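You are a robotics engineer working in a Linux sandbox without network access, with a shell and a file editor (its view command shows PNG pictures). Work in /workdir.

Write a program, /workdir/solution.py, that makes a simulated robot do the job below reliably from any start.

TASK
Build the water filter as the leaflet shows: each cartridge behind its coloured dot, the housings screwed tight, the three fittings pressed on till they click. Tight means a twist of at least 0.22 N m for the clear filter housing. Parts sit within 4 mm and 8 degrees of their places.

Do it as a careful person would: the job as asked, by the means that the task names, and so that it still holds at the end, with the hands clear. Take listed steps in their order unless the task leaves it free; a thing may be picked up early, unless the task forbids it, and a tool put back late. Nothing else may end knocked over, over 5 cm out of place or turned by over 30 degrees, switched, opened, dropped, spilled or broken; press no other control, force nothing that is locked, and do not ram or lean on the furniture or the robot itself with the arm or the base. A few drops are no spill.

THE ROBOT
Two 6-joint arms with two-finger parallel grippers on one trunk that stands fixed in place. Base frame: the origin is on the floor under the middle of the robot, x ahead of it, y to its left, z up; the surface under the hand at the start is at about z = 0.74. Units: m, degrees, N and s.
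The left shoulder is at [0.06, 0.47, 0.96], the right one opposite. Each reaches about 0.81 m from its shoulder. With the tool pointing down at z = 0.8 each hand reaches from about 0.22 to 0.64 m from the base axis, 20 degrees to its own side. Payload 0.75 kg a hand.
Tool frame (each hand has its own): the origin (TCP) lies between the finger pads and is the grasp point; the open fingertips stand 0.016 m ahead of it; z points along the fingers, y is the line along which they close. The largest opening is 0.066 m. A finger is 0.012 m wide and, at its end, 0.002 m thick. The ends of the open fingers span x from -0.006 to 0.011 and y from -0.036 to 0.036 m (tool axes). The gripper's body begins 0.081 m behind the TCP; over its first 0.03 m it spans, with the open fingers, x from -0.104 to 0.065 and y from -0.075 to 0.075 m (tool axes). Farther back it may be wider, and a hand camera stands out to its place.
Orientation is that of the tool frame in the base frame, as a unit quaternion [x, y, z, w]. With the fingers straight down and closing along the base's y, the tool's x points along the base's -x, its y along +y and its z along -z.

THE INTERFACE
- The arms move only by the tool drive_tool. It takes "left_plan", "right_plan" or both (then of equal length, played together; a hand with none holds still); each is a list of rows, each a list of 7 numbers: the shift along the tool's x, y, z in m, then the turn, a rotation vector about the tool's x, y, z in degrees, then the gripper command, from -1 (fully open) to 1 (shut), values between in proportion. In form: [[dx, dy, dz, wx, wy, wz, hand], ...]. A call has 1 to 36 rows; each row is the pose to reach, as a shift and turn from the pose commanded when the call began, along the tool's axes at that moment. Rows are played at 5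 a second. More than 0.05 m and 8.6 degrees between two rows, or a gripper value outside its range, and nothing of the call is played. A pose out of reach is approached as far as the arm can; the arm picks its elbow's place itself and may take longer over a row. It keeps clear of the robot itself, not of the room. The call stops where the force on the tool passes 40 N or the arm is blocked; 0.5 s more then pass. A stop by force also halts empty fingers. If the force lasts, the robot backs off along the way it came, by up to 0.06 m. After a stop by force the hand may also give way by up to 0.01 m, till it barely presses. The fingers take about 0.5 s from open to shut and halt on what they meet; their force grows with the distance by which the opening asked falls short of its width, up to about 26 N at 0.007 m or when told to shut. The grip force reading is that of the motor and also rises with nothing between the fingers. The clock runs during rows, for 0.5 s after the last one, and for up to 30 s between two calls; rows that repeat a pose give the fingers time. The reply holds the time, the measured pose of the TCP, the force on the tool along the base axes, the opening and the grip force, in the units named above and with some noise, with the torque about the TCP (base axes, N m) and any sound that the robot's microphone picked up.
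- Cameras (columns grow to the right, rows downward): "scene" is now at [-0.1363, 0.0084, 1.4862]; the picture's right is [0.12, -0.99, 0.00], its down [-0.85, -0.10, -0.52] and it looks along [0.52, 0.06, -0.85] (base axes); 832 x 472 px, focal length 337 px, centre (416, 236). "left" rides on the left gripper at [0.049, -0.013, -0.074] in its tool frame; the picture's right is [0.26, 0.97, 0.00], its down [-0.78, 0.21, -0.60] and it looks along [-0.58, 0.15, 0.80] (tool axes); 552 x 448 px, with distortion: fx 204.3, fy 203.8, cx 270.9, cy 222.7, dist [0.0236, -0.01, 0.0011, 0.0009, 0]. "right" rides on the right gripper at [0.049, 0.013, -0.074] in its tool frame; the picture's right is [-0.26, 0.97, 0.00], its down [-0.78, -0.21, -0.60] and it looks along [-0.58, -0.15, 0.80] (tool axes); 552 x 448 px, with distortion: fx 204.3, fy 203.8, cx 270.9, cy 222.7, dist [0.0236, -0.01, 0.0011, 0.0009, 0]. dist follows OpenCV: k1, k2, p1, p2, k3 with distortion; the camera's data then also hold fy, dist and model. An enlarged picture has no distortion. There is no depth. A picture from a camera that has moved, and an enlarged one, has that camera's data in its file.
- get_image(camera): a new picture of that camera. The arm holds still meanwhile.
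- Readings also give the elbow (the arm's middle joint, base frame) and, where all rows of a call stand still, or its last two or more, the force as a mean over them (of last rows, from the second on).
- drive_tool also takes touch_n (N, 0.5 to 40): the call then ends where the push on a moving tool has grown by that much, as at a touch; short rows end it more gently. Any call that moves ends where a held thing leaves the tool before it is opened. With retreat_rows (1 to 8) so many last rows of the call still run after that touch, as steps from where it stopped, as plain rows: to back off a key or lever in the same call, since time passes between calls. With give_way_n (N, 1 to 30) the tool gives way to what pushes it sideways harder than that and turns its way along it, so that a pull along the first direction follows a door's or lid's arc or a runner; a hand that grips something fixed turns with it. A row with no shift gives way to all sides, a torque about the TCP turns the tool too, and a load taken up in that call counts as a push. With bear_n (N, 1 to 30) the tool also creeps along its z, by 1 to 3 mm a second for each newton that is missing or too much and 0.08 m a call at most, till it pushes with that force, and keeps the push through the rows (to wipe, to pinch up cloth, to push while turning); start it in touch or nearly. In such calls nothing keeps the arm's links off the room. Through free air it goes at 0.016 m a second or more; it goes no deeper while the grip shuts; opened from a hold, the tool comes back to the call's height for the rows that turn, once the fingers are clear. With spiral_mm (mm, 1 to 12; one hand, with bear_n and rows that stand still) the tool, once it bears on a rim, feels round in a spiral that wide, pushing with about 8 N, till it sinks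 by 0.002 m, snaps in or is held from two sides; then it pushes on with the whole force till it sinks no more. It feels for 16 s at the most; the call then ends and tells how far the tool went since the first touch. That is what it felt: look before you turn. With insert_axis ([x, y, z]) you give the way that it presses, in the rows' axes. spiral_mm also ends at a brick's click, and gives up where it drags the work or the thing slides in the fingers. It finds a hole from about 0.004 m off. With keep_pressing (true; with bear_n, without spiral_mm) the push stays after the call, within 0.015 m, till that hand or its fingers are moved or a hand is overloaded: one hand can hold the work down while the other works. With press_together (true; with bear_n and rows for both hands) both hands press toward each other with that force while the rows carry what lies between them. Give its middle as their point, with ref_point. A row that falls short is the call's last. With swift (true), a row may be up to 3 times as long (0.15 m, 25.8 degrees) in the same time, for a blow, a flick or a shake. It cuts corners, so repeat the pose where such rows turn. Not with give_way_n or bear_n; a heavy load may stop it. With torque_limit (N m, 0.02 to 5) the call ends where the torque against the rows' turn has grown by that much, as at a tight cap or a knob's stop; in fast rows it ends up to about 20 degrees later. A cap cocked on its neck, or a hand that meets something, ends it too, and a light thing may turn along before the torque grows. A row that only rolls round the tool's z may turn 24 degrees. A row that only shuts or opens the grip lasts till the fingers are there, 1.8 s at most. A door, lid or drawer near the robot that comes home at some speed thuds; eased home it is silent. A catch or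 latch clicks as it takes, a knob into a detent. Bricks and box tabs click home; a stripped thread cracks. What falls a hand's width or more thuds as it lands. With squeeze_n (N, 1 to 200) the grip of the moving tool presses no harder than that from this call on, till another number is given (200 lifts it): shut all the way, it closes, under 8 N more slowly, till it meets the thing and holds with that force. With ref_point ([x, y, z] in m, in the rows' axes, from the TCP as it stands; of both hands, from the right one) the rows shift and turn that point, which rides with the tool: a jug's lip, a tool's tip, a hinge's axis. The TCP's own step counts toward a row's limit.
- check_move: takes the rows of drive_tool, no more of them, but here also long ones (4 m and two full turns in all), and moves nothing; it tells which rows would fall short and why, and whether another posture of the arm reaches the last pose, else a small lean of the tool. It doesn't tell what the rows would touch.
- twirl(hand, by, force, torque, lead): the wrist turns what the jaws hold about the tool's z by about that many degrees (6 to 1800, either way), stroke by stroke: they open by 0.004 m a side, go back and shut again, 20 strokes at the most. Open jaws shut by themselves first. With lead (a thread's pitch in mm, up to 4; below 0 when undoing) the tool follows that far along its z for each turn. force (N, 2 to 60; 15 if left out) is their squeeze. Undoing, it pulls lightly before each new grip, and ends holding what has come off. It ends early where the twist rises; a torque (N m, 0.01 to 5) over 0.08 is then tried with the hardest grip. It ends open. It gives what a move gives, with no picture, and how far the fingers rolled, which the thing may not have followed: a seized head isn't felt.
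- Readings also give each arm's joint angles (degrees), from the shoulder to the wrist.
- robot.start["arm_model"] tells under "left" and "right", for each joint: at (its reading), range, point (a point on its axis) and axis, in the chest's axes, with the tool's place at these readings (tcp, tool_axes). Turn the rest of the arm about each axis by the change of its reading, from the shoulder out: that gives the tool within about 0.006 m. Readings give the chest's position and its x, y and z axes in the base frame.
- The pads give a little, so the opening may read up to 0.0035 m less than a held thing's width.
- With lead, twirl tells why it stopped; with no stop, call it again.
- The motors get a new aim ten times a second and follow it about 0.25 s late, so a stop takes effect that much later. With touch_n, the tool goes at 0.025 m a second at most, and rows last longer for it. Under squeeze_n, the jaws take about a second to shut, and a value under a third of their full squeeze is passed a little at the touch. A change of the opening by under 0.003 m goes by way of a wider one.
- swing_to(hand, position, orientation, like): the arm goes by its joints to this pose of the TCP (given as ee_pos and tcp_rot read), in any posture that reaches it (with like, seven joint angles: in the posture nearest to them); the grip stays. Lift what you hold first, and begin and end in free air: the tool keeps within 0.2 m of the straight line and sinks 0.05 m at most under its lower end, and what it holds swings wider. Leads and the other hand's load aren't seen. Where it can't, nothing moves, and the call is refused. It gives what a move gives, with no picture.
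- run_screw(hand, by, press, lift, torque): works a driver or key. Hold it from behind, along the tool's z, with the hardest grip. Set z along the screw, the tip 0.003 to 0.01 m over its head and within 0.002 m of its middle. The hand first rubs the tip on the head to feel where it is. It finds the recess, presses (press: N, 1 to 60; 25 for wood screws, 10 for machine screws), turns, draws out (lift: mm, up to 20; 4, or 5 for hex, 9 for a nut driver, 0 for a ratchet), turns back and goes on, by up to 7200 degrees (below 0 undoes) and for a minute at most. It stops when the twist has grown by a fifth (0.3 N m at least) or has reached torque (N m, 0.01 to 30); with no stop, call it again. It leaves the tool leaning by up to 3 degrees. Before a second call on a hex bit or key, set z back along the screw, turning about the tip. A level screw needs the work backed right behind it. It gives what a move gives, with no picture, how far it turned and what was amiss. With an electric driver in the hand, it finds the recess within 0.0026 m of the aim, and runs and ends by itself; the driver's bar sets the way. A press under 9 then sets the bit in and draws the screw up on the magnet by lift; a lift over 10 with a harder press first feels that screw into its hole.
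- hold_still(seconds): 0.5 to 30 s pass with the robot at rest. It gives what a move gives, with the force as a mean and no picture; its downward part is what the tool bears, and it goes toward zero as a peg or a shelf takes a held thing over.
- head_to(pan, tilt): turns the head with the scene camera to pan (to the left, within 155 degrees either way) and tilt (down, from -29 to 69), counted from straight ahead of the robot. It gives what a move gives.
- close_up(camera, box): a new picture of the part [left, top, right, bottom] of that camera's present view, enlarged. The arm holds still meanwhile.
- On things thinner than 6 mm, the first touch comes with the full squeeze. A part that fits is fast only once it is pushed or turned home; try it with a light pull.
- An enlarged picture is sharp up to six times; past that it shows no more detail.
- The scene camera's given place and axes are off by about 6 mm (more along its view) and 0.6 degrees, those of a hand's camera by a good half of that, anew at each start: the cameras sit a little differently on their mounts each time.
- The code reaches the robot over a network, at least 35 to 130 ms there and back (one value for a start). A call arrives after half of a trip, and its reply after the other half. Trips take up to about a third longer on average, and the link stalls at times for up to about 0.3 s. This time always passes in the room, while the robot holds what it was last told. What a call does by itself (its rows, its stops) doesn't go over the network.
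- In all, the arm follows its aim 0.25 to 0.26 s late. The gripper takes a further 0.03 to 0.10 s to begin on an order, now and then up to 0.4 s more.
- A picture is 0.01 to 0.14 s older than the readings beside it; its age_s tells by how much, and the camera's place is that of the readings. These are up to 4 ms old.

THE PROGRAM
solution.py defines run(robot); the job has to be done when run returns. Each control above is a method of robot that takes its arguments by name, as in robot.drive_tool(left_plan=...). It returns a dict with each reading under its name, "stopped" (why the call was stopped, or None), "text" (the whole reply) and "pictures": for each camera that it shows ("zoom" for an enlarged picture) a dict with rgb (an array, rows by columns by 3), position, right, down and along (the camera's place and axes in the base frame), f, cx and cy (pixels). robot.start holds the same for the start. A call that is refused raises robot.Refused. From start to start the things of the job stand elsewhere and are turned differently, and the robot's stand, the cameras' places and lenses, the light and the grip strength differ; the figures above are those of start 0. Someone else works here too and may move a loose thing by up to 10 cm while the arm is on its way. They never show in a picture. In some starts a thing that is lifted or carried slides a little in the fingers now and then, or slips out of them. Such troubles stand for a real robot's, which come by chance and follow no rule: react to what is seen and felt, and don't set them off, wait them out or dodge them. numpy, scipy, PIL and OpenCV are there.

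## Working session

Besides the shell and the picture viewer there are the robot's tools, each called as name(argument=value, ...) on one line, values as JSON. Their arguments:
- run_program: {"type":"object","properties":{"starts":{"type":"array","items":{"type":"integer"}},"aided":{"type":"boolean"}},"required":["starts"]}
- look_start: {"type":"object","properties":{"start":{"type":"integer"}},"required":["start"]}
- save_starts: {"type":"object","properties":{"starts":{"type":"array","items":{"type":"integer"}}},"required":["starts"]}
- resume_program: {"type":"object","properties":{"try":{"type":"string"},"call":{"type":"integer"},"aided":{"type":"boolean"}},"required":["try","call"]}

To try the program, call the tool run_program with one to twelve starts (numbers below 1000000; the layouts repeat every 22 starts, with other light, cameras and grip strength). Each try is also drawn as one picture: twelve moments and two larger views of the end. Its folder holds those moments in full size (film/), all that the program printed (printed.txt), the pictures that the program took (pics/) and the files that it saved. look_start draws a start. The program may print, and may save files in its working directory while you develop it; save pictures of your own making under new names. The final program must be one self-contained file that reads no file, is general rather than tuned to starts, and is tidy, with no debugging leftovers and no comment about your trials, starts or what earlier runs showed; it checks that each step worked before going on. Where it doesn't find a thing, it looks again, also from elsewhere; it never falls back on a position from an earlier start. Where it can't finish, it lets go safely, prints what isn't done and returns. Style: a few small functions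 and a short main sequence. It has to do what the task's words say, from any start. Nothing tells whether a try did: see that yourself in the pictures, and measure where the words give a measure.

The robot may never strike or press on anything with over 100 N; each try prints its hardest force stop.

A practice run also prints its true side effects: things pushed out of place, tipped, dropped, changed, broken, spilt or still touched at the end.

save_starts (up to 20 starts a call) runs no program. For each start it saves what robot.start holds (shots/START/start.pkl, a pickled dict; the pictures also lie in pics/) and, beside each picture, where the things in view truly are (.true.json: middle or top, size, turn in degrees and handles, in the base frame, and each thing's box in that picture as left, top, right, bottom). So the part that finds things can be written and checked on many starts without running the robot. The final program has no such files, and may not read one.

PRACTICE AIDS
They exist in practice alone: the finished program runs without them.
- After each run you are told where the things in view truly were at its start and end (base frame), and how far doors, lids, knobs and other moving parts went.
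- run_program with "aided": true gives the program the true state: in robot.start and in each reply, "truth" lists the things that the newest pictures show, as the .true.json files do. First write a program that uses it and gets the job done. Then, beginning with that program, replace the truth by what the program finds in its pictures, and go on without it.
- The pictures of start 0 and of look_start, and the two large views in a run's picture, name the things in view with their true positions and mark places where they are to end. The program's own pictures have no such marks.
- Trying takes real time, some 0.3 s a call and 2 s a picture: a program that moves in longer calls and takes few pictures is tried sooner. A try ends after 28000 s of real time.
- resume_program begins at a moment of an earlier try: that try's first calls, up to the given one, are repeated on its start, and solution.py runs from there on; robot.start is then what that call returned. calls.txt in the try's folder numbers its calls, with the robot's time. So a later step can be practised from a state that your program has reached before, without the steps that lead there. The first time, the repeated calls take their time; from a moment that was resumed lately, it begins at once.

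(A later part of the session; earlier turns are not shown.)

```bash
cd /workdir && cat src/00_head.py src/10_geometry.py src/50_arm.py
```

```text
"""Builds the water filter of the leaflet: rings, cartridges, end pieces, housings, fittings."""
from collections import namedtuple
from functools import partial
from itertools import permutations, product
from operator import attrgetter

import cv2
import numpy as np
from numpy import radians
from numpy.linalg import cholesky, inv, norm
from scipy.linalg import block_diag
from scipy.ndimage import gaussian_filter1d
from scipy.spatial.transform import Rotation

TABLE = 0.74
UP = np.array([0.0, 0.0, 1.0])
CIRCLE = np.array([(np.cos(angle), np.sin(angle), 0) for angle in np.arange(12) * np.pi / 6])
Fit = namedtuple("Fit", "pose unknowns covariance quality count")
Sighting = namedtuple("Sighting", "sureness pose shape credence")
Colour = namedtuple("Colour", "red blue hue_spread light light_spread")
CLEAR, SURE, SEEN = 0.35, 0.26, 0.18
TOE = 25.0
FACETS = 0.00012
FAINT = 12.0
EDGE_NOISE = 1.5

# ---------------------------------------------------------------- geometry

def frame(position=(0, 0, 0), rotvec=(0, 0, 0)):
    T = np.eye(4)
    T[:3, :3] = cv2.Rodrigues(np.array(rotvec, float))[0]
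    T[:3, 3] = position
    return T


def twisted(T, twist):
    """T after a shift and a turn, both given in its own axes."""
    return T @ frame(twist[:3], twist[3:])


def difference(A, B):
    """The twist that takes B to A."""
    D = inv(B) @ A
    return np.r_[D[:3, 3], Rotation.from_matrix(D[:3, :3]).as_rotvec()]


def apply(T, points):
    return np.asarray(points, float) @ T[:3, :3].T + T[:3, 3]


def raised(T, height):
    return frame(UP * height) @ T


def yaw_of(T):
    """The turn about the upright axis, for a thing that stands and for a tool alike."""
    return np.arctan2(-T[0, 1], T[1, 1])


def tool_pose(position, azimuth, tilt):
    """A tool that points toward the azimuth, tilted that far from straight down."""
    return frame(position, UP * azimuth) @ frame(rotvec=(0, np.pi - tilt, 0))


def line(A, B, step):
    """Poses from A to B, at most step apart (a radian counts as 0.3 m)."""
    twist = difference(B, A)
    count = int(max(norm(twist[:3]), norm(twist[3:]) * 0.3) / step) + 1
    return [twisted(A, twist * k / count) for k in range(1, count + 1)]


def wrapped(angle):
    return (angle + np.pi) % (2 * np.pi) - np.pi


def unit(v):
    return v / (norm(v, axis=-1, keepdims=True) + 1e-12)


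def deviations(mm, degrees):
    """Standard deviations of a twist; each of the two may be one number or three."""
    return np.r_[np.ones(3) * mm / 1000, np.ones(3) * radians(degrees)]


def peaks(spots, merit, spacing, count, least):
    """The spots of highest merit that lie some way apart."""
    best = []
    while len(best) < count and merit.max(initial=least) > least:
        best.append(spots[merit.argmax()])
        merit = np.where(norm(spots - best[-1], axis=1) < spacing, least, merit)
    return best


def placed(cylinders, T):
    """Upright cylinders (x, y, radius, bottom, top) that are given in the frame T."""
    middles = apply(T, np.c_[cylinders[:, :2], cylinders[:, 3:].mean(1)])
    return np.c_[middles[:, :2], cylinders[:, 2], middles[:, 2:] + np.diff(cylinders[:, 3:]) * (-0.5, 0.5)]


def hidden_by(points, eye, cylinders):
    """Which points lie behind upright cylinders, seen from eye."""
    hidden = np.zeros(len(points), bool)
    ray = eye - points
    for x, y, radius, bottom, top in cylinders:
        q = points[:, :2] - (x, y)
        a, b = (ray[:, :2] ** 2).sum(1) + 1e-12, (q * ray[:, :2]).sum(1)
        root = np.sqrt(np.maximum(b * b - a * ((q ** 2).sum(1) - radius ** 2), 0))
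        span = np.sort((np.array([[bottom], [top]]) - points[:, 2]) / (ray[:, 2] + 1e-12), axis=0)
        hidden |= np.maximum(np.maximum((-b - root) / a, span[0]), 1e-3) < np.minimum((root - b) / a, span[1])
    return hidden

# ---------------------------------------------------------------- arms

UPPER_ARM, FOREARM, HAND = 0.3059, 0.3, 0.2
ELBOW_CRANK = radians([0, -11.31, 11.31, 0, 0, 0])
JOINTS = [0, 1, 3, 4, 5, 6]
OPEN = 0.066
STICKING = 0.016
MOST_LEAD = np.array([[0.025], [0.1]])
FLEX = deviations(1.3, 0.4)


class Setback(Exception):
    """A step did not work; it may after a new look."""


class Arm:
    """An arm whose readings are off by joint offsets and flex, and whose joints stick."""

    def __init__(self, robot, belief, side):
        self.robot, self.belief, self.side = robot, belief, side
        model = robot.start["arm_model"][side]
        self.shoulder = np.add(model["point"][1], robot.start["chest position"])
        self.mirror = np.where([1, 0, 0, 1, 0, 1], -np.sign(self.shoulder[1]), 1)
        self.limits = np.sort((radians(model["range"])[JOINTS].T - ELBOW_CRANK) * self.mirror, axis=0)
        self.limits += radians([[3, 3, 30, 4, 4, 4], [-3, -2, -8, -4, -4, -4]])
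        self.offsets = belief.add(np.r_[radians([1.5, 1.5, 1.5, 2, 2, 3.5]), 0.002, 0.002, 0.002])
        self.flex = belief.add(FLEX)
        self.reading, self.opening, self.lead = None, OPEN, np.zeros((2, 3))
        self.read(robot.start)
        self.command = self.reading
        self.camera = Camera(robot, belief, side, deviations(np.array([3.5, 3.5, 6]), 0.4), self)

    def forward(self, angles):
        azimuth, lean, elbow, *wrist = angles
        T = frame(self.shoulder, UP * azimuth) @ frame(rotvec=(0, lean, 0)) @ frame(UP * UPPER_ARM, (0, elbow, 0))
        return T @ frame(UP * FOREARM, UP * wrist[0]) @ frame(rotvec=(0, wrist[1], 0)) @ frame(UP * HAND, UP * wrist[2])

    def inverse(self, poses, roll=0.0):
        """Joint angles for the poses, stretched out where too far, with the forearm's roll near roll."""
        poses = np.array(poses)
        wrist = poses[:, :3, 3] - HAND * poses[:, :3, 2] - self.shoulder
        span = norm(wrist, axis=1)
        azimuth = np.arctan2(wrist[:, 1], wrist[:, 0])
        elbow = np.arccos(((span ** 2 - UPPER_ARM ** 2 - FOREARM ** 2) / (2 * UPPER_ARM * FOREARM)).clip(-1, 0.98))
        lean = np.arccos(wrist[:, 2] / span) - np.arctan2(FOREARM * np.sin(elbow), UPPER_ARM + FOREARM * np.cos(elbow))
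        R = Rotation.from_euler("ZY", np.c_[azimuth, lean + elbow]).inv().as_matrix() @ poses[:, :3, :3]
        flip = np.where(R[:, 0, 2] * np.cos(roll) + R[:, 1, 2] * np.sin(roll) < 0, -1, 1)
        return np.c_[azimuth, lean, elbow, np.arctan2(flip * R[:, 1, 2], flip * R[:, 0, 2]),
                     flip * np.arccos(R[:, 2, 2].clip(-1, 1)), np.arctan2(flip * R[:, 2, 1], -flip * R[:, 2, 0])]

    def pose(self, x=None):
        """Where the tool truly is."""
        x = self.belief.mean if x is None else x
        return frame(x[self.offsets][6:]) @ twisted(self.forward(self.angles + x[self.offsets][:6]), x[self.flex])

    def angles_for(self, poses, roll=0.0):
        """What the joints read when the tool is truly at these poses."""
        x = self.belief.mean
        return self.inverse(frame(-x[self.offsets][6:]) @ np.array(poses) @ inv(twisted(np.eye(4), x[self.flex])),
                            roll) - x[self.offsets][:6]

    def within_reach(self, pose):
        """The pose, drawn toward the shoulder where it would stretch the arm."""
        wrist = apply(pose, (0, 0, -HAND)) - self.shoulder
        return frame(wrist * (1, 1, 0) * min(np.sqrt(0.57 ** 2 - wrist[2] ** 2) / norm(wrist[:2]) - 1, 0)) @ pose

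    def read(self, reply):
        before, self.reply = self.reading, reply
        self.reading = frame(reply[self.side + "_ee_pos"], Rotation.from_quat(reply[self.side + "_tcp_rot"]).as_rotvec())
        self.angles = self.inverse([self.reading], radians(reply[self.side + "_joint angles"][4]) * self.mirror[3])[0]
        self.width, self.force = reply[self.side + "_gripper_width"], np.array(reply[self.side + "_force"])
        if before is not None:
            keep = np.exp(-norm(difference(self.reading, before) * [4, 4, 4, 1, 1, 1]))
            self.belief.loosen(self.flex, np.diag(FLEX ** 2) * (1 - keep ** 2), keep)

    def order(self, control, **arguments):
        try:
            self.read(getattr(self.robot, control)(**arguments))
        except self.robot.Refused as refusal:
            raise Setback(str(refusal))
        if "left the tool" in self.reply["text"]:
            self.command = self.reading
            raise Setback("the part has slipped out of the fingers")

    def drive(self, commands, **options):
        """Play commanded poses; tells why it stopped, if it did."""
        for first in range(0, len(commands), 36):
            twists = [difference(pose, self.command) for pose in commands[first:first + 36]]
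            rows = [[*t[:3].tolist(), *np.degrees(t[3:]).tolist(), 1 - 2 * self.opening / OPEN] for t in twists]
            self.order("drive_tool", **{self.side + "_plan": rows}, **options)
            if self.reply["stopped"] or "bear_n" in options:
                self.command = self.reading
                return self.reply["stopped"]
            if "out of reach" in self.reply["text"]:
                self.command = self.aim(self.angles)
                return None
            self.command = twisted(self.command, twists[-1])

    def aim(self, angles):
        """The command that brings the joints to these readings from above."""
        reading = self.forward(angles)
        return twisted(reading, (self.lead @ reading[:3, :3]).ravel())

    def lag(self):
        """The shift and turn by which the tool trails its command, in the room's axes."""
        return difference(self.command, self.reading).reshape(2, 3) @ self.reading[:3, :3].T

    def follow(self, poses, step=0.025, **options):
        stops, angles = [self.command], self.angles
        for pose in poses:
            angles = self.angles_for([pose], angles[3])[0]
            stops.append(self.aim(angles))
        return self.drive([T for a, b in zip(stops, stops[1:]) for T in line(a, b, step)], **options)

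    def lift(self, height, step, back=UP):
        self.follow([frame(back * (height + STICKING)) @ self.pose()], step)

    def lower(self, pose, point=PINCH, tolerance=0.015, back=UP):
        """Come down on a pose, where the joints' friction acts alike each time, till the point is over its place."""
        for attempt in range(12):
            rise = max(STICKING + 0.008 - (self.pose() - pose)[:3, 3] @ back * 2.5, 0)
            if self.follow([frame(back * rise) @ pose, pose] if rise > 0.003 else [pose], 0.012):
                raise Setback("the hand met something on its way down")
            self.lead = (self.lead + (self.lag() - self.lead) / (attempt + 1.2)).clip(-MOST_LEAD, MOST_LEAD)
            off = apply(self.pose(), point) - apply(pose, point)
            miss = norm(off - 0.7 * back * (off @ back))
            if miss < tolerance * (1 + 0.05 * attempt):
                return
        if miss > tolerance + 0.004:
            raise Setback("the hand does not get where it should")

    def bear(self, force, rows=6, **options):
        """Creep straight down till the tool pushes with that force; tells whether something clicked."""
        self.drive([self.command] * rows, bear_n=force, insert_axis=(-UP @ self.pose()[:3, :3]).tolist(), **options)
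        return "snap" in self.reply["text"] or "click" in self.reply["text"]

    def swing(self, angles):
        """Go to these joint angles, in rows if the arm finds no way of its own."""
        pose = self.forward(angles)
        like = np.insert(np.degrees(angles * self.mirror + ELBOW_CRANK), 2, 0)
        try:
            self.order("swing_to", hand=self.side, position=pose[:3, 3].tolist(), like=like.tolist(),
                       orientation=Rotation.from_matrix(pose[:3, :3]).as_quat().tolist())
            self.command = self.reading if self.reply["stopped"] else pose
        except Setback:
            stops = [self.command] + [self.forward(between) for between in np.linspace(self.angles, angles, 13)[1:]]
            self.drive([T for a, b in zip(stops, stops[1:]) for T in line(a, b, 0.03)])
        if self.reply["stopped"]:
            raise Setback(self.reply["stopped"])

    def grip(self, opening, **options):
        self.opening = float(np.clip(opening, 0, OPEN))
        self.drive([self.command], **options)
```

```bash
cd /workdir && cat src/60_plan.py src/70_bench.py
```

```text
# ---------------------------------------------------------------- planning

CRUISE = TABLE + 0.2
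FINGER_ROOM = 0.022
TRUNK_FRONT, TRUNK_TOP = 0.186, 0.836
OTHER_KIT = -0.37
TILTS, AZIMUTHS = radians(np.arange(0, 61, 5)), radians(np.arange(0, 360, 10))
Grasp = namedtuple("Grasp", "arm tilt azimuth turn")
Move = namedtuple("Move", "cost grasp part seat")
Seat = namedtuple("Seat", "shape host at yaw entry clearance", defaults=[0, 0])


def hand_points(opening):
    """Points on the hand's surface, but for the very fingertips."""
    finger = np.array([(x, y, z) for z in np.arange(-0.07, 0.01, 0.013) for y in (0.003, min(0.04, 0.01 - 0.55 * z))
                       for x in (0.011 - 0.22 * z, 0.002, -0.007 + 0.37 * z)]) + (0, opening / 2, 0)
    boxes = [np.array(np.meshgrid(*[np.linspace(a, b, int((b - a) / 0.024) + 2) for a, b in box.reshape(3, 2)])).reshape(3, -1).T
             for box in HAND_BOXES]
    return np.vstack([finger, finger * (1, -1, 1), *boxes])


def gap_to_cylinders(points, cylinders):
    x, y, z = np.moveaxis(points, -1, 0).astype(np.float32, order="C")
    gap = np.ones_like(x)
    for u, v, radius, bottom, top in np.float32(cylinders):
        gap = np.minimum(gap, np.maximum(np.sqrt((x - u) ** 2 + (y - v) ** 2) - radius, np.maximum(z - top, bottom - z)))
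    return gap


def gap_to_fixtures(points, bench, base):
    """The gap to the two leaflets, the other kit, the robot's own trunk, the slab and the table."""
    x, y, z = np.moveaxis(apply(inv(bench), points), -1, 0)
    leaflets = np.max([0.08 + 0.3 * z - x, z - 0.3, np.minimum(abs(y) - 0.2, y + 0.41)], axis=0)
    slab = (abs(apply(inv(base), points)) - SLAB).max(-1)
    trunk = np.maximum(points[..., 0] - TRUNK_FRONT, points[..., 2] - TRUNK_TOP)
    return np.min([leaflets, np.maximum(y - OTHER_KIT, z - 0.015), trunk, slab + 0.008, z + 0.008], axis=0)


def crowding(gap):
    return np.where(gap < 0.004, np.inf, (np.maximum(0.025 - gap, 0) / 0.01) ** 2)


def grasp_poses(foot, shape, azimuths=AZIMUTHS, tilts=TILTS):
    """The tool's poses, by tilt and azimuth, that pinch a part whose foot is there."""
    poses = []
    for tilt in tilts:
        tip = max((FINGER[:2] - PINCH) @ (np.sin(tilt), 0, np.cos(tilt)))
        point = foot + UP * max(shape.grip_height, tip - 0.001)
        poses.append([tool_pose(point, azimuth, tilt) @ frame(-PINCH) for azimuth in azimuths])
    return np.array(poses)


def carried(poses, points):
    return points @ poses[..., :3, :3].swapaxes(-1, -2) + poses[..., None, :3, 3]


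def opening_for(shape):
    return min(OPEN, shape.grip_width + FINGER_ROOM)


def strain(arm, poses, lift, cruise):
    """The cost of working between these poses and lift above them, and of getting there; endless where the arm cannot."""
    low = angles = arm.angles_for(poses)
    cost = (radians(35) / low[:, 2]) ** 3 + (low[:, 2] / radians(130)) ** 8
    for height in sorted([0, lift, cruise / 2, cruise]):
        angles = arm.angles_for(raised(poses, height), angles[:, 3])
        margin = np.minimum(angles - arm.limits[0], arm.limits[1] - angles) + np.eye(6)[2] * (height > lift)
        margin, bend = margin.min(1), angles[:, 4] * np.sign(low[:, 4])
        cost += np.where((margin < 0) | (bend < radians(10)), np.inf, np.exp(-margin / 0.12) + np.exp(1 - bend / 0.25)) / 2
    wrist = raised(poses, cruise)[:, :3] @ (0, 0, -HAND, 1)
    cost += np.where(norm(wrist - arm.shoulder, axis=1) > 0.63, np.inf, 0)
    return cost + 0.7 * (low[:, 3] ** 2 + (low[:, 5] / 1.5) ** 2) * (1 - 0.7 * (low[:, 4] > 0.9))


def own_costs(shape):
    """The cost of each tilt and azimuth. A nozzle or neck must point out between the fingers, ahead or back,
    unless the fingers lean far enough to reach in under the neck; a fallen part is gripped square across."""
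    tilts, angle = TILTS[:, None], abs(wrapped(AZIMUTHS))
    room = np.where((tilts > radians(38)) & (shape is SPOUT), radians(51) + tilts, radians(15.5) + 0.3 * tilts)
    aside = np.minimum(angle / room, (np.pi - angle) / radians(12)) * (not shape.round)
    return tilts / 0.3 + np.where(aside > (1 if shape is shape.upright else 0.1), np.inf, 3 * aside ** 4)


def way_back(tool, shape):
    """The way on which an open hand leaves a part, and comes to it: upward, but along itself from under the spout's neck."""
    return -tool[:3, 2] if shape is SPOUT else UP


def steps_of(angle):
    return int(round(angle / AZIMUTHS[1])) % len(AZIMUTHS)


def carry_costs(source, own, yaw, target):
    """The cost of a carry between two stations, by arm, tilt, azimuth and the part's turn."""
    count = np.arange(len(AZIMUTHS))
    return (source + np.roll(own, steps_of(yaw), 1))[..., None] + target[:, :, (count[:, None] + count) % len(count)]


def cheapest(costs, arms, turn=None):
    """The least of such costs and its grasp, for any turn or for the one given."""
    costs = costs if turn is None else costs[..., [steps_of(turn)]]
    arm, tilt, azimuth, steps = np.unravel_index(costs.argmin(), costs.shape)
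    return costs.min(), Grasp(arms[arm], TILTS[tilt], AZIMUTHS[azimuth], AZIMUTHS[steps] if turn is None else turn)


# ---------------------------------------------------------------- the bench

UPRIGHT = np.array([1, 1, 0, 0, 0, 1])
ANYWHERE, THIS_KIT, WELL_WITHIN = np.array([[(-0.29, 0.27), (-0.46, 0.37)], [(-0.25, 0.19), (-0.35, 0.335)],
                                            [(-0.19, 0.06), (-0.32, 0.26)]])
LOW_ROUTES = [(TABLE + height, 0) for height in (0.07, 0.1, 0.135, 0.17)]
HIGH_ROUTES = [(CRUISE, back) for back in np.arange(0, 0.2, 0.04)]
BASE_SHIFTS = [deviations(0.6, 0.25) * UPRIGHT, deviations(4, 2) * UPRIGHT]


class Bench:
    """The robot and all that it knows of the things before it."""

    def __init__(self, robot):
        self.robot, self.belief = robot, Belief()
        self.arms = [Arm(robot, self.belief, side) for side in ("left", "right")]
        self.head = Camera(robot, self.belief, "scene", deviations(np.array([5, 5, 9]), 0.6))
        self.base = Thing(self.belief, BASE)
        self.parts = [Thing(self.belief, shape) for shape in [RING, CAP, HOUSING] * 3 + CARTRIDGES + [ELBOW, KNOB, SPOUT]]
        self.origin, self.dots, self.refuted, self.upset = None, np.zeros((3, 3)), [], set()

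    def held(self, arm):
        return [part for part in self.parts if part.carrier is arm]

    def known(self):
        return [thing for thing in [self.base] + self.parts if thing.anchor is not None]

    def loose(self):
        return [part for part in self.parts if part.anchor is not None and not part.carrier]

    def missing(self, shape):
        return [part for part in self.parts if part.shape is shape and part.anchor is None]

    def refute(self, part):
        """Forget a part that is not where it seemed to be, and ask more of the next sighting there."""
        self.refuted.append(part.foot())
        self.upset.add(part.shape.upright)
        part.forget()

    def doubt(self, spot):
        return 1.15 ** sum(norm(spot - other) < 0.03 for other in self.refuted)

    def cylinders(self, without=()):
        return np.vstack([thing.shape.cylinders(thing.pose()) for thing in self.known() if thing not in without] + [np.zeros((0, 5))])

    def blockers(self, thing=None):
        """The cylinders that may hide a thing."""
        rings = [part for part in self.known() if part.shape is RING]
        host = [thing.carrier] if thing and thing.shape is CAP else []
        held = [placed(BEADS, ring.pose()) for ring in rings if ring.carrier in self.arms and ring is not thing]
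        return np.vstack([self.cylinders([thing] + host + rings)] + held) + (0, 0, 0.001, 0.001, 0)

    def model(self, picture, thing):
        """The edge model of a thing together with the parts that are seated on it."""
        members = [(thing, np.eye(4))] + [(part, part.local()) for part in self.parts if part.carrier is thing and part.seated]
        models = [(visible_edges(picture, member.shape, self.blockers(member)), T) for member, T in members]
        return lambda eye, pose: np.vstack([moved_edges(partial(model, pose=pose @ T), T, eye) for model, T in models])

    def gap(self, points, without=()):
        gap = gap_to_cylinders(points, self.cylinders(without))
        return gap if self.origin is None else np.minimum(gap, gap_to_fixtures(points, self.origin, self.base.pose()))

    def spots(self, step, room, area=ANYWHERE, without=()):
        """Places on the table with that much room around them."""
        spots = apply(self.origin, np.mgrid[slice(*area[0], step), slice(*area[1], step), :1].reshape(3, -1).T)
        fixtures = gap_to_fixtures(spots + UP * 0.1, self.origin, raised(self.base.pose(), 0.1)) - 0.008
        return spots[np.minimum(gap_to_cylinders(spots, self.cylinders(without)), fixtures) > room]

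    def look(self, camera, thing, picture=None):
        """Fit the thing in a picture and learn from it; tells how well it showed, or 0."""
        picture = picture or camera.picture(apply(thing.pose(), thing.shape.hull))
        picture.pose = camera.pose()
        return self.observe(camera, picture, thing, self.model(picture, thing))

    def observe(self, camera, picture, body, model):
        spread, gain = self.belief.spread(lambda x: picture.pose @ inv(camera.pose(x)) @ body.pose(x), deviations(0.25, 0.12))
        found = fit(picture, model, body.pose(), spread)
        if found.quality < SEEN:
            return 0
        self.belief.learn(gain, found)
        return found.quality

    def look_for(self, camera, thing, *spreads, picture=None, mover=None):
        """Look at a thing that may have moved by one of these spreads, the least that explains the picture well."""
        margin = np.r_[np.eye(3), -np.eye(3)][:, None] * spreads[-1][:3]
        picture = picture or camera.picture((apply(thing.pose(), thing.shape.hull) + margin).reshape(-1, 3))
        before, outcomes = self.belief.state(), []
        for rank, spread in enumerate(spreads):
            self.belief.restore(before)
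            (mover or thing).loosen(spread)
            quality = self.look(camera, thing, picture)
            outcomes.append((quality - 0.04 * rank * bool(quality), rank, self.belief.state()))
            if quality > CLEAR:
                break
        merit, _, state = max(outcomes)
        self.belief.restore(state)
        return merit > 0

    def tool_costs(self, arm, part, poses, lift):
        """The cost of each of these poses of the tool at a part, with room to rise by lift."""
        costs = strain(arm, poses, lift, CRUISE + part.shape.grip_height - apply(poses[0], PINCH)[2])
        able = np.isfinite(costs)
        costs[able] += crowding(self.gap(carried(poses[able], hand_points(opening_for(part.shape))), [part]).min(1))
        return costs

    def station_costs(self, part, foot, lift):
        """The cost, by arm, tilt and azimuth, of gripping the part with its foot there."""
        grips = grasp_poses(foot, part.shape).reshape(-1, 4, 4)
        stages = [(grips, lift)] + [(grips @ frame((0, 0, -0.1)), 0)] * (part.shape is SPOUT)
        return np.reshape([np.max([self.tool_costs(arm, part, *stage) for stage in stages], 0) for arm in self.arms], (2, len(TILTS), -1))

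    def travel(self, arm, pose):
        """Go up, across by the joints, and down to the pose. A part is carried no higher than it needs to be."""
        held = self.held(arm)
        points = np.vstack([hand_points(arm.width), FINGER] + [apply(part.local(), part.shape.hull) for part in held])
        rolls = arm.angles[3], arm.angles_for([pose])[0, 3]
        for height, back in LOW_ROUTES * bool(held) + HIGH_ROUTES:
            ends = [raised(T, max(height - apply(T, points)[:, 2].min(), least)) for T, least in ((arm.pose(), 0), (pose, 0.02))]
            stops = [arm.angles_for([frame((-k, 0, 0.7 * k)) @ ends[end]], rolls[end])[0].clip(*arm.limits)
                     for end, k in ((0, back), (1, back), (1, 0))]
            path = np.array([arm.forward(angles) for angles in np.linspace(stops[0], stops[1], 20)])
            if self.gap(carried(path, points), held).min() > (0.03 if height < CRUISE else 0.02):
                break
        arm.follow([raised(ends[0], STICKING)])
        for angles in stops if back else stops[2:]:
            arm.swing(angles)
        arm.lead = arm.lag()
        arm.lower(pose)

    def park(self, arms=None):
        for arm in arms or self.arms:
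            pose = tool_pose(arm.shoulder + (0.2, 0, 0.1), 0, 0)
            if norm(difference(arm.pose(), pose)) > 0.15:
                self.travel(arm, pose)
```

```bash
cd /workdir && cat src/80_handle.py
```

```text
# ---------------------------------------------------------------- handling parts

TIGHT, PITCH = 0.3, 0.002
ON_THREAD, SCREWED_HOME = 0.0395, 0.034
AWKWARD, NEIGHBOURHOOD = 14, 0.15
RING_STAGES = [(3, radians(2.5)), (3, radians(4)), (10, radians(6))]
SLIDES = [((1, 1, 1), 1.5, 1.5), ((1.5, 1.5, 9), 2, 2), ((8, 8, 10), 12, 12)]
MOST_SLIDE = radians(12)
LEAST_STROKE_TILT, STROKE_RISE = radians(14), 0.108 - HOUSING.grip_height


def seat_pose(seat):
    return (seat.host.pose() if seat.host else np.eye(4)) @ frame(seat.at, UP * (seat.yaw or 0))


def plan(bench, parts, seat):
    """The next move toward filling the seat: straight there, to a spot to be gripped anew, or a neighbour out of the way."""
    goal, own = seat_pose(seat), own_costs(seat.shape)
    sources = {part: bench.station_costs(part, part.foot(), 0.05) for part in parts}
    target = bench.station_costs(parts[0], goal[:3, 3], seat.clearance + 0.02)

    def last_leg(pose, source):
        turn = None if seat.yaw is None else yaw_of(goal) - yaw_of(pose)
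        return cheapest(carry_costs(source, own, yaw_of(pose), target), bench.arms, turn)

    moves = [Move(*last_leg(part.pose(), sources[part]), part, seat) for part in parts]
    part = min(parts, key=lambda part: (sources[part] + TILTS[:, None]).min())
    if min(move.cost for move in moves) > AWKWARD:
        moves += stopovers(bench, part, lambda pose, stop: last_leg(pose, stop)[0] + 4)
    if min(move.cost for move in moves) > 2 * AWKWARD:
        moves = clearings(bench, part, part.foot() if sources[part].min() >= target.min() else goal[:3, 3]) or moves
    return best_move(moves, part)


def plan_righting(bench, part):
    """The next move toward standing a fallen part up: a quarter turn, a handier lie, or a neighbour out of the way."""
    def next_leg(pose, stop):
        return stop[:, abs(TILTS - np.pi / 4) < 0.1, steps_of(yaw_of(pose))].min() + 8

    moves = quarter_turns(bench, part)
    if min(move.cost for move in moves) > AWKWARD:
        moves += stopovers(bench, part, next_leg)
    if min(move.cost for move in moves) > 2 * AWKWARD:
        moves = clearings(bench, part, part.foot()) or moves
    return best_move(moves, part)


def best_move(moves, part):
    move = min(moves, key=attrgetter("cost"))
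    if not np.isfinite(move.cost):
        raise Setback(f"no way is found to carry the {part.shape.name}")
    return move


def quarter_turns(bench, part):
    """The moves that grip a fallen part leaning toward its foot, and put it down leaning the other way."""
    shape, yaw, spots, moves = part.shape, yaw_of(part.pose()), free_spots(bench, part), []
    for arm, tilt, spin in product(bench.arms, radians([35, 45, 55, -35, -45, -55]), shape.yaws(30) if shape.round else [0]):
        aside = spin + np.pi * (tilt < 0)
        tool = grasp_poses(part.foot(), shape, [yaw + aside], [tilt])[0, 0]
        cost, seat = bench.tool_costs(arm, part, tool[None], 0.05)[0] + ((abs(tilt) - np.pi / 4) / radians(12)) ** 2, None
        if np.isfinite(cost):
            hold = inv(tool) @ part.pose() @ shape.righting(spin)
            after, place = places_to_put(bench, part, shape.righted, arm, hold, spots)[0]
            cost, seat = cost + after, Seat(shape.righted, None, place[:3, 3], yaw_of(place))
        moves.append(Move(cost, Grasp(arm, tilt, AZIMUTHS[steps_of(yaw)] + aside, spin), part, seat))
    return moves


def places_to_put(bench, part, shape, arm, hold, spots):
    """The costs and poses, handiest first, at which a part that is held like this may be put down."""
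    places = np.array([frame(spot, UP * yaw) for spot in spots for yaw in AZIMUTHS])
    costs = bench.tool_costs(arm, part, places @ inv(hold), 0.05) + 10 * norm(places[:, :3, 3] - part.foot(), axis=1)
    costs += crowding(bench.gap(carried(raised(places, 0.02), shape.hull), [part]).min(1))
    return [(costs[k], places[k]) for k in np.argsort(costs)]


def stopovers(bench, part, cost_after):
    """The moves that put the part down elsewhere on the table."""
    moves, yaw = [], yaw_of(part.pose())
    source, own = bench.station_costs(part, part.foot(), 0.05), own_costs(part.shape)
    for spot in free_spots(bench, part) if np.isfinite(source).any() else ():
        stop = bench.station_costs(part, spot, 0.05)
        costs = carry_costs(source, own, yaw, stop)
        for turn in [None] if part.shape.round else AZIMUTHS[::2]:
            cost, grasp = cheapest(costs, bench.arms, turn)
            pose = frame(spot, UP * (yaw + grasp.turn))
            if np.isfinite(cost) and bench.gap(apply(raised(pose, 0.02), part.shape.hull), [part]).min() > 0.015:
                moves.append(Move(cost + cost_after(pose, stop), grasp, part, Seat(part.shape, None, spot, yaw_of(pose))))
    return moves


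def clearings(bench, part, place):
    """The moves that take the most hindering neighbour away from a place, and not next to other things."""
    def distance(spot):
        return norm((spot - place)[:2])

    others = [other for other in bench.loose() if other is not part and distance(other.foot()) < NEIGHBOURHOOD]
    for neighbour in sorted(others, key=lambda other: distance(other.foot()) - other.shape.height):
        shunned = [place] * 5 + [thing.foot() for thing in bench.known() if thing is not neighbour]
        moves = stopovers(bench, neighbour, lambda pose, _: 12 * np.exp(-norm((shunned - pose[:3, 3])[:, :2], axis=1) / 0.06).sum())
        moves = [move for move in moves if distance(move.seat.at) > NEIGHBOURHOOD]
        if moves:
            return moves


def free_spots(bench, part):
    """The roomiest places to put a part down."""
    spots = bench.spots(0.01, part.shape.radius + 0.015, WELL_WITHIN, [part])
    return peaks(spots, bench.gap(spots + UP * 0.005, [part]) + bench.gap(spots + UP * 0.09, [part]), 0.045, 20, 0)


def pick(bench, part, grasp):
    arm, shape = grasp.arm, part.shape
    aside = grasp.azimuth - AZIMUTHS[steps_of(yaw_of(part.pose()))]
    back = way_back(tool_pose(0, grasp.azimuth, grasp.tilt), shape)

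    def above(height):
        return grasp_poses(part.foot() + back * height, shape, [yaw_of(part.pose()) + aside], [grasp.tilt])[0, 0]

    top, flat = shape.height - shape.grip_height, shape.height < 0.015
    arm.opening = opening_for(shape)
    bench.travel(arm, above(top + 0.045))
    for height, tolerance in ((min(top + 0.012, 0.03), 0.003), (0.004 * flat, 0.0012)):
        if not bench.look_for(arm.camera, part, shape.leeway((2, 2, 0), 0, 6), shape.leeway((6, 6, 0), 0, 10)):
            bench.refute(part)
            raise Setback(f"the {shape.name} is not where it was")
        arm.lower(above(height), PINCH, tolerance, back)
    if flat:
        arm.bear(1)
    arm.grip(0)
    if abs(arm.width + 0.001 - shape.grip_width) > 0.003:
        raise Setback(f"the {shape.name} is not in the fingers")
    nudge = shape.leeway((1, 1, 0.4), 0.7, 3)
    bench.look_for(arm.camera, part, nudge, 3 * nudge)
    part.hand_to(arm)
    arm.lift(0.02, 0.01)


def check_hold(bench, part, picture=None):
    """See how the part lies in the fingers now, as it may have slid."""
    arm, slides = part.carrier, [part.shape.leeway(*spread) for spread in SLIDES]
    if arm.width < part.shape.grip_width - 0.006 or not bench.look_for(arm.camera, part, *slides, picture=picture):
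        raise Setback(f"the {part.shape.name} has slipped")


def look_at_seat(bench, part, seat, scope):
    """In one picture, see the held part and what lies within the scope's points."""
    camera = part.carrier.camera
    picture = camera.picture(np.vstack([apply(part.pose(), part.shape.hull), scope]))
    check_hold(bench, part, picture)
    if norm(difference(part.local(), part.anchor)[3:]) > MOST_SLIDE:
        raise Setback(f"the {part.shape.name} has turned in the fingers")
    if seat.host is not bench.base:
        bench.look_for(camera, seat.host, seat.host.shape.leeway((0.2, 0.2, 0), 0.3, 0), picture=picture)
    return bench.look_for(camera, bench.base, *BASE_SHIFTS, picture=picture)


def press_in(bench, part, seat, place):
    """Press the held part in, as gently as it needs; tells whether it went home."""
    arm = part.carrier

    def home(margin):
        return (part.pose() - seat.host.pose() @ place)[2, 3] < margin

    if seat.shape.name in STUBS:
        return arm.bear(12, spiral_mm=4) or home(0.004) and arm.bear(24)
    if seat.shape is RING:
        for rows, most_lean in RING_STAGES:
            arm.bear(2, rows)
            look_at_seat(bench, part, seat, apply(seat.host.pose() @ place, RING.hull))
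            if norm(part.pose()[:2, 2]) > most_lean:
                return False
        return home(0.008)
    arm.bear(3, 16)
    if not home(seat.entry / 2):
        arm.bear(6, spiral_mm=4)
    return home(max(seat.entry / 2, 0.003))


def insert(bench, part, seat, place):
    """Bring the held part over its place and press it in. Where it catches, try again toward the side that was held up."""
    arm, aside = part.carrier, np.zeros(3)

    def above(height):
        return frame(UP * height + aside) @ seat.host.pose() @ place @ inv(part.local())

    start, tall = above(seat.clearance + 0.022), seat.clearance > 0.1
    bench.travel(arm, frame(start[:3, 2] * (-0.12, -0.12, 0) * tall) @ start)
    if not look_at_seat(bench, part, seat, apply(bench.base.pose(), BASE.hull)):
        raise Setback("the filter base is not where it was")
    if tall:
        arm.lower(above(seat.clearance + 0.022))
        arm.lower(above(seat.clearance + 0.006), part.local()[:3, 3], 0.002)
        arm.lower(above(seat.clearance - 0.03))
    for attempt in range(8 if seat.shape is RING else 4):
        arm.lower(above(seat.entry + 0.009), part.local()[:3, 3])
        look_at_seat(bench, part, seat, apply(seat.host.pose() @ place, part.shape.hull))
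        arm.lower(above(seat.entry + 0.0035), part.local()[:3, 3], 0.0006 if seat.shape is RING else 0.001)
        if press_in(bench, part, seat, place):
            return
        lean = part.pose()[:3, 2] * (1, 1, 0)
        aside = aside / 2 + 0.0009 * unit(-lean if norm(lean) > radians(2) else np.array([np.cos(2.4 * attempt), np.sin(2.4 * attempt), 0]))
        arm.lift(seat.entry, 0.008)
    raise Setback(f"the {part.shape.name} does not go home")


def let_go(arm, part, carrier):
    arm.grip(arm.width + FINGER_ROOM)
    part.hand_to(carrier)
    arm.lift(part.shape.height - part.shape.grip_height + 0.02, 0.008, way_back(arm.pose(), part.shape))


def set_down(bench, part, pose):
    arm = part.carrier
    bench.travel(arm, raised(pose, 0.03) @ inv(part.local()))
    check_hold(bench, part)
    arm.lower(raised(pose, 0.005) @ inv(part.local()), part.local()[:3, 3], 0.003)
    arm.bear(2)
    foot, yaw = part.pose()[:3, 3], yaw_of(part.pose())
    let_go(arm, part, None)
    part.put(frame((*foot[:2], TABLE), UP * yaw), part.shape.leeway((3, 3, 0), 0, 4))


def check_seat(bench, camera, part, place):
    """See whether a part sits on its place, and take it as seated if so."""
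    play = part.shape.leeway((0.7, 0.7, 1), 1, 6)
    if not bench.look_for(camera, part, play, 4 * play):
        return part.forget()
    miss = difference(part.local(), place)
    if norm(miss[:3]) < 0.004 and norm(miss[3:]) < radians(6):
        part.put(place, part.shape.leeway((0.4, 0.4, 0.4), 0.4, 0), part.carrier)
        part.seated = True


def mount(bench, part, grasp, seat):
    """Put the held part on its seat, let go, and see that it sits there."""
    arm, yaw = grasp.arm, yaw_of(part.pose()) + grasp.turn - yaw_of(seat.host.pose()) if seat.yaw is None else seat.yaw
    place = frame(seat.at, UP * yaw)
    insert(bench, part, seat, place)
    let_go(arm, part, seat.host)
    part.put(place, np.zeros(6), seat.host)
    bench.look_for(arm.camera, bench.base, 2 * BASE_SHIFTS[0], BASE_SHIFTS[1])
    check_seat(bench, arm.camera, part, place)
    if not part.seated:
        raise Setback(f"the {part.shape.name} does not sit right")


def left_on(bench, seat):
    """The part, if any, that has been left on the seat, well or badly."""
    place = frame(seat.at, UP * (seat.yaw or 0))

    def there():
        return [part for part in bench.parts if part.shape is seat.shape and part.carrier is seat.host
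                and norm(part.local()[:3, 3] - seat.at) < 0.03]

    for part in [] if there() else bench.missing(seat.shape)[:1]:
        part.put(place, part.shape.leeway((1, 1, 3), 4, 12), seat.host)
        picture = bench.head.picture(apply(part.pose(), part.shape.hull))
        if not bench.look(bench.head, part, picture) or judge(picture, part.shape, part.pose(), bench.blockers(part)).sureness < SURE:
            part.forget()
        elif seat.shape.name not in STUBS:
            check_seat(bench, bench.head, part, place)
    return there()


def plan_strokes(bench, housing, least_tilt):
    """The arm, the tilt and the azimuths, clockwise from above, of the best strokes round a housing."""
    costs, options = bench.station_costs(housing, housing.foot() + UP * STROKE_RISE, 0.02) + TILTS[:, None] / 0.3, []
    costs[:, TILTS < least_tilt] = np.inf
    for count in range(3, 11):
        window = np.array([np.roll(costs, k, 2) for k in range(count + 1)])
        cost, grasp = cheapest((window.mean(0) + 40 / count)[..., None], bench.arms)
        options.append((cost, grasp.arm, grasp.tilt, grasp.azimuth - AZIMUTHS[:count + 1]))
    cost, *best = min(options, key=lambda option: option[0])
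    if not np.isfinite(cost):
        raise Setback("there is no room to turn the housing")
    return best


def stroke(arm, axis, angle):
    """Grip, turn clockwise about the upright axis till the twist is tight, and open; tells the turn and the stop."""
    arm.grip(0)
    start = arm.pose()
    turns = np.linspace(0, -angle, int(angle / radians(5)) + 1)[1:]
    stopped = arm.follow([frame(axis, UP * turn) @ frame(-axis) @ start for turn in turns], 0.04, torque_limit=TIGHT)
    turned = wrapped(yaw_of(start) - yaw_of(arm.pose()))
    arm.grip(OPEN)
    return turned, stopped


def screw(bench, housing, attempt):
    arm, tilt, azimuths = plan_strokes(bench, housing, LEAST_STROKE_TILT + radians(10) * (attempt % 3))

    def grips(height):
        return raised(grasp_poses(housing.foot(), HOUSING, azimuths, [tilt])[0], STROKE_RISE + height)

    arm.opening = OPEN
    bench.park()
    bench.travel(arm, grips(0.04)[0])
    stalls = 0
    for _ in range(60):
        if not bench.look_for(arm.camera, housing, 1.5 * BASE_SHIFTS[0], BASE_SHIFTS[1], mover=bench.base):
            raise Setback("the housing is not where it was")
        arm.lower(grips(0)[0], PINCH, 0.002)
        turned, stopped = stroke(arm, housing.foot(), azimuths[0] - azimuths[-1])
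        housing.anchor[2, 3] = max(housing.anchor[2, 3] - PITCH * turned / (2 * np.pi), SCREWED_HOME)
        arm.follow(grips(0.022)[max(steps_of(turned + 0.2) - 1, 0)::-1], 0.04)
        stalls = stalls + 1 if stopped and turned < radians(15) else 0
        if stalls == 2:
            bench.look_for(arm.camera, housing, HOUSING.leeway((0, 0, 2), 0, 0))
            if housing.local()[2, 3] < SCREWED_HOME + 0.0025:
                return housing
    raise Setback("the housing does not come tight")
```

```bash
cd /workdir && cat src/90_run.py src/75_survey.py src/40_belief.py
```

```text
# ---------------------------------------------------------------- the job

TRIES = 10


def put_aside(bench, part, rank):
    """Put a held part down on the table, at the handiest place or the next handiest."""
    places = places_to_put(bench, part, part.shape, part.carrier, part.local(), free_spots(bench, part))
    set_down(bench, part, places[5 * rank][1])


def recover(bench):
    """After a setback: put down what is held, and take the hands clear."""
    bench.upset |= {part.shape.upright for part in bench.known() if part.carrier in bench.arms or part.shape.height > 0.05}
    for arm, attempt in product(bench.arms, range(3)):
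        try:
            for part in bench.held(arm):
                if arm.width < part.shape.grip_width - 0.006:
                    part.forget()
                elif attempt < 2:
                    put_aside(bench, part, attempt)
                else:
                    part.forget()
                    for _ in range(3):
                        arm.bear(2, 25)
            if arm.opening < OPEN:
                arm.grip(OPEN)
            bench.park([arm])
        except Setback as trouble:
            print("setback:", trouble)


def persist(bench, step, goal):
    """Repeat a step till it returns the part in its place, with a fresh start after each setback."""
    for attempt in range(TRIES):
        try:
            part = step(bench, goal, attempt)
            if part:
                return part
        except Setback as trouble:
            print("setback:", trouble)
            recover(bench)
            bench.base.loosen(BASE_SHIFTS[1])
            if not read_base(bench, bench.head):
                find_base(bench)
    raise Setback(f"the {goal.shape.name} is not in place")


def install(bench, seat, attempt):
    """Make one move toward getting a part of the seat's shape onto the seat."""
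    left = left_on(bench, seat) if attempt else []
    if left and left[0].seated:
        return left[0]
    parts = left or find(bench, seat.shape)
    standing = [part for part in parts if part.shape is seat.shape]
    _, grasp, part, goal = plan(bench, standing, seat) if standing else plan_righting(bench, parts[0])
    pick(bench, part, grasp)
    if goal is seat:
        mount(bench, part, grasp, seat)
        return part
    if goal.shape is not part.shape:
        part.regard_as_righted(grasp.turn)
    set_down(bench, part, seat_pose(goal))


def build(bench):
    base, bosses, fill = bench.base, [1, 0, 2], partial(persist, bench, install)
    for k in bosses:
        fill(Seat(RING, base, (*BOSSES[k], 0.028), None, 0.015, 0.027))
    order = cartridge_order(bench)
    cartridges = [fill(Seat(order[k], base, (*BOSSES[k], 0.0435), None, 0.0115, 0.012)) for k in bosses]
    for cartridge in cartridges:
        fill(Seat(CAP, cartridge, (0, 0, 0.0943), None, 0.006, 0.006))
    for k in bosses:
        persist(bench, screw, fill(Seat(HOUSING, base, (*BOSSES[k], ON_THREAD), None, 0.0035, 0.111)))
    for shape, yaw in ((ELBOW, np.pi / 2), (KNOB, None), (SPOUT, -np.pi / 2)):
        fill(Seat(shape, base, (*STUBS[shape.name], 0.028), yaw, 0.012, 0.012))


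def run(robot):
    bench = Bench(robot)
    try:
        bench.park()
        find_base(bench)
        for arm in bench.arms:
            calibrate(bench, arm)
        build(bench)
        print("The water filter is built.")
    except Setback as trouble:
        print("Not done:", trouble)
    recover(bench)


# ---------------------------------------------------------------- looking about

HAND_VIEWS = [(-0.1, 0.1, 50), (0.0, 0.33, -90), (-0.2, 0.25, 0), (-0.15, 0.08, -20)]


def find_base(bench):
    head, base = bench.head, bench.base
    spots = np.mgrid[0.3:0.8:0.004, -0.35:0.35:0.004, TABLE:1].reshape(3, -1).T
    for pan in (0, 15, -15):
        bench.robot.head_to(pan=pan, tilt=45)
        head.mount(bench.robot.get_image(camera="scene"))
        picture = head.picture(spots)
        for yaw in radians([0, 6, -6, 12, -12]):
            for spot in likely_spots(picture, BASE, spots, 2, [yaw]):
                base.put(frame(spot, UP * yaw), deviations(15, 3) * UPRIGHT)
                if read_base(bench, head):
                    bench.origin = base.pose() if bench.origin is None else bench.origin
                    return
    raise Setback("the filter base is not to be seen")


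def read_base(bench, camera):
    """Look at the base, take the camera's white from it, and read its dots."""
    picture = camera.picture(apply(bench.base.pose(), BASE.hull))
    if not bench.look(camera, bench.base, picture):
        return False
    picture.pose = camera.pose()
    picture.white = camera.white = picture.colour_at(apply(bench.base.pose(), BASE.skin))
    dots = apply(bench.base.pose(), DOTS)
    seen = ~hidden_by(dots[:, 1], picture.pose[:3, 3], bench.blockers(bench.base))
    bench.dots += np.array([picture.likeness(dots, colour).mean(1) * seen for colour in DOT_COLOURS]).T
    return True


def cartridge_order(bench):
    """The cartridge for each boss, by the dots."""
    orders = sorted(permutations(range(3)), key=lambda order: -bench.dots[range(3), order].sum())
    if bench.dots[range(3), orders[0]].sum() - bench.dots[range(3), orders[1]].sum() < 0.3:
        raise Setback("the coloured dots cannot be read")
    return [CARTRIDGES[k] for k in orders[0]]


def calibrate(bench, arm):
    """Learn where the hand's camera and joints truly are, from the fingers and from the base."""
    side = np.sign(arm.shoulder[1])
    for first, shift, turn, tilt in ((True, (-0.1, 0.08, 0.23), 0, 15), (False, (-0.06, 0.04, 0.22), 30, 30)):
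        place = bench.base.pose()[:3, 3] + np.multiply(shift, (1, side, 1))
        bearing = np.arctan2(*(place - arm.shoulder)[1::-1])
        bench.travel(arm, arm.within_reach(tool_pose(place, bearing + radians(turn) * side, radians(tilt))))
        for opening in (0.025, OPEN) if first else ():
            arm.grip(opening)
            arm.grip(opening)
            edges = finger_edges(arm.width)
            bench.observe(arm.camera, arm.camera.picture(apply(arm.pose(), edges[:, :3]), True), arm, lambda *_: edges)
        read_base(bench, arm.camera)
    bench.park()


def survey(bench, camera):
    """Check the loose parts' places on the table, and look for those that are missing, in this kit's area first."""
    table = bench.spots(0.05, 0)
    picture = camera.picture(np.vstack([table, table + 0.1 * UP]))
    for part in [] if camera.arm else bench.loose():
        if not hidden_by(apply(part.pose(), part.shape.skin), picture.pose[:3, 3], bench.blockers(part)).any():
            pose = aligned(picture, part.shape, part.foot(), [yaw_of(part.pose())])
            if judge(picture, part.shape, pose, bench.blockers(part)).sureness < 0.8 * part.sureness:
                part.forget()
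    for (area, least), kind in product([(THIS_KIT, SURE), (ANYWHERE, 1.2 * SURE)], EASIEST_FIRST):
        if bench.missing(kind):
            shapes = [kind] + [shape for shape in FALLEN if shape.upright is kind and kind in bench.upset]
            hints = [hint for shape in shapes for hint in sightings(bench, picture, shape, area)]
            identify(bench, camera, sorted(hints, key=attrgetter("sureness"), reverse=True), least)


def sightings(bench, picture, shape, area):
    """The places in the area where the picture best shows this shape."""
    fallen = shape is not shape.upright
    spots = bench.spots(0.005 if fallen else 0.003, shape.radius - 0.004, area)
    spots = spots[~hidden_by(spots + shape.skin[-1, 2] * UP, picture.pose[:3, 3], bench.blockers()) | (shape is RING) | fallen]
    spots = likely_spots(picture, shape, spots, len(bench.missing(shape.upright)) + 3, shape.yaws(10) if fallen else [0])
    return [max(examine(picture, shape, spot, bench.blockers()), key=attrgetter("sureness")) for spot in spots]


def identify(bench, camera, hints, least):
    """Put missing parts where a closer look bears out a hint; a part may rest there in more ways than one."""
    for hint in hints:
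        spot, missing = hint.pose[:3, 3], bench.missing(hint.shape.upright)
        if missing and hint.sureness > 0.7 * least * bench.doubt(spot) and gap_to_cylinders(spot, bench.cylinders()) > hint.shape.radius - 0.005:
            picture = camera.picture(np.vstack([apply(frame(spot, UP * yaw), hint.shape.hull) for yaw in hint.shape.yaws(30)]))
            rivals = [rival for rival in hints if norm(rival.pose[:3, 3] - spot) < 0.015]
            found = max([one for rival in rivals for one in examine(picture, rival.shape, rival.pose[:3, 3], bench.blockers())],
                        key=attrgetter("credence"))
            if found.sureness > least * bench.doubt(spot):
                missing[0].shape, missing[0].sureness = found.shape, hint.sureness
                missing[0].put(found.pose, found.shape.leeway((4, 4, 0), 0, 6))


def find(bench, shape):
    """The loose parts of this shape, looked for from the head and, if need be, from the hands."""
    def found():
        return [part for part in bench.known() if part.shape.upright is shape and not part.seated]

    def complete():
        return found() and all(part.anchor is not None for part in bench.parts if part.shape.height > 0.05)

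    bench.park()
    survey(bench, bench.head)
    for arm in bench.arms:
        side = np.sign(arm.shoulder[1])
        for x, y, azimuth in HAND_VIEWS:
            if not complete():
                view = tool_pose(apply(bench.origin, (x, y * side, 0.26)), radians(azimuth) * side, 0)
                bench.travel(arm, arm.within_reach(view))
                bench.look(arm.camera, bench.base)
                survey(bench, arm.camera)
        bench.park()
    if not found():
        raise Setback(f"no {shape.name} is to be seen")
    return found()
# ---------------------------------------------------------------- what is known, and how well

class Belief:
    """A Kalman filter over all that is uncertain; each arm, camera and thing owns a block of it."""

    def __init__(self):
        self.mean, self.covariance = np.zeros(0), np.zeros((0, 0))

    def add(self, spread):
        self.mean = np.r_[self.mean, 0 * spread]
        self.covariance = block_diag(self.covariance, np.diag(spread ** 2))
        return slice(len(self.mean) - len(spread), len(self.mean))

    def state(self):
        return self.mean.copy(), self.covariance.copy()

    def restore(self, state):
        self.mean, self.covariance = (array.copy() for array in state)

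    def loosen(self, block, covariance, keep=1.0):
        self.mean[block] *= keep
        self.covariance[block] *= keep
        self.covariance[:, block] *= keep
        self.covariance[block, block] += covariance

    def slope(self, pose_of):
        pose = pose_of(self.mean)
        return np.array([difference(pose_of(self.mean + step), pose) for step in np.eye(len(self.mean)) * 1e-5]).T * 1e5

    def replace(self, block, pose_of):
        """Let the block stand for the error of that pose from now on."""
        change = np.eye(len(self.mean))
        change[block] = self.slope(pose_of)
        self.covariance = change @ self.covariance @ change.T
        self.mean[block] = 0

    def spread(self, pose_of, noise):
        """The spread of a pose, and how unit normal unknowns of that spread bear on the belief."""
        slope = self.slope(pose_of)
        spread = cholesky(slope @ self.covariance @ slope.T + np.diag(noise ** 2))
        return spread, self.covariance @ slope.T @ inv(spread).T

    def learn(self, gain, found):
        self.mean += gain @ found.unknowns
        self.covariance -= gain @ (np.eye(6) - found.covariance) @ gain.T


class Thing:
    """A thing with an uncertain pose, either in the room or on its carrier (a hand, the base)."""

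    def __init__(self, belief, shape):
        self.belief, self.shape, self.block = belief, shape, belief.add(np.zeros(6))
        self.carrier, self.anchor, self.seated, self.sureness = None, None, False, SURE

    def local(self, x=None):
        return twisted(self.anchor, (self.belief.mean if x is None else x)[self.block])

    def pose(self, x=None):
        return self.carrier.pose(x) @ self.local(x) if self.carrier else self.local(x)

    def foot(self):
        """Where its foot would be if it stood upright about its grip."""
        return apply(self.pose(), UP * self.shape.grip_height) - UP * self.shape.grip_height

    def forget(self):
        self.shape, self.carrier, self.anchor = self.shape.upright, None, None

    def put(self, anchor, spread, carrier=None):
        self.carrier, self.anchor = carrier, anchor
        self.belief.loosen(self.block, np.diag(spread ** 2), keep=0)

    def loosen(self, spread):
        self.belief.loosen(self.block, np.diag(spread ** 2))

    def regard_as_righted(self, spin):
        anchor, self.shape = self.local() @ self.shape.righting(spin), self.shape.righted
        self.put(anchor, self.shape.leeway((1, 1, 1), 2, 2), self.carrier)

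    def hand_to(self, carrier):
        def relative(x):
            return inv(carrier.pose(x)) @ self.pose(x) if carrier else self.pose(x)
        anchor = relative(self.belief.mean)
        self.belief.replace(self.block, relative)
        self.carrier, self.anchor = carrier, anchor


class Camera:
    """A camera that sits a little off its given place, on the head or on a hand."""

    def __init__(self, robot, belief, name, mount_error, arm=None):
        self.robot, self.belief, self.name, self.arm = robot, belief, name, arm
        self.block = belief.add(mount_error)
        self.white = np.full(3, 180, np.float32)
        self.mount(robot.start)

    def mount(self, reply):
        self.lens = reply["pictures"][self.name]
        self.given = (inv(self.arm.reading) if self.arm else np.eye(4)) @ camera_pose(self.lens)

    def pose(self, x=None):
        own = twisted(self.given, (self.belief.mean if x is None else x)[self.block])
        return self.arm.pose(x) @ own if self.arm else own

    def picture(self, points, fingers=False):
        """An enlarged picture that shows as much of these points as the camera sees."""
        size = np.array(self.lens["rgb"].shape[1::-1])
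        points = np.vstack([points + shift for shift in np.r_[np.eye(3), -np.eye(3)] * 0.012])
        pixels = Picture(self.lens, self.pose()).project(points).clip(0, size)
        extent = size * np.clip((np.ptp(pixels, axis=0) / size).max(), 0.17, 1)
        corner = ((pixels.min(0) + pixels.max(0) - extent) / 2).clip(0, size - extent)
        reply = self.robot.close_up(camera=self.name, box=[int(v) for v in (*corner, *(corner + extent))])
        picture = Picture(reply["pictures"]["zoom"], self.pose(), self.white)
        for side in (1, -1) if self.arm and not fingers else ():
            picture.hide(apply(self.arm.pose(), (FINGER_HULL + (0, self.arm.width / 2, 0)) * (1, side, 1)))
        return picture
```

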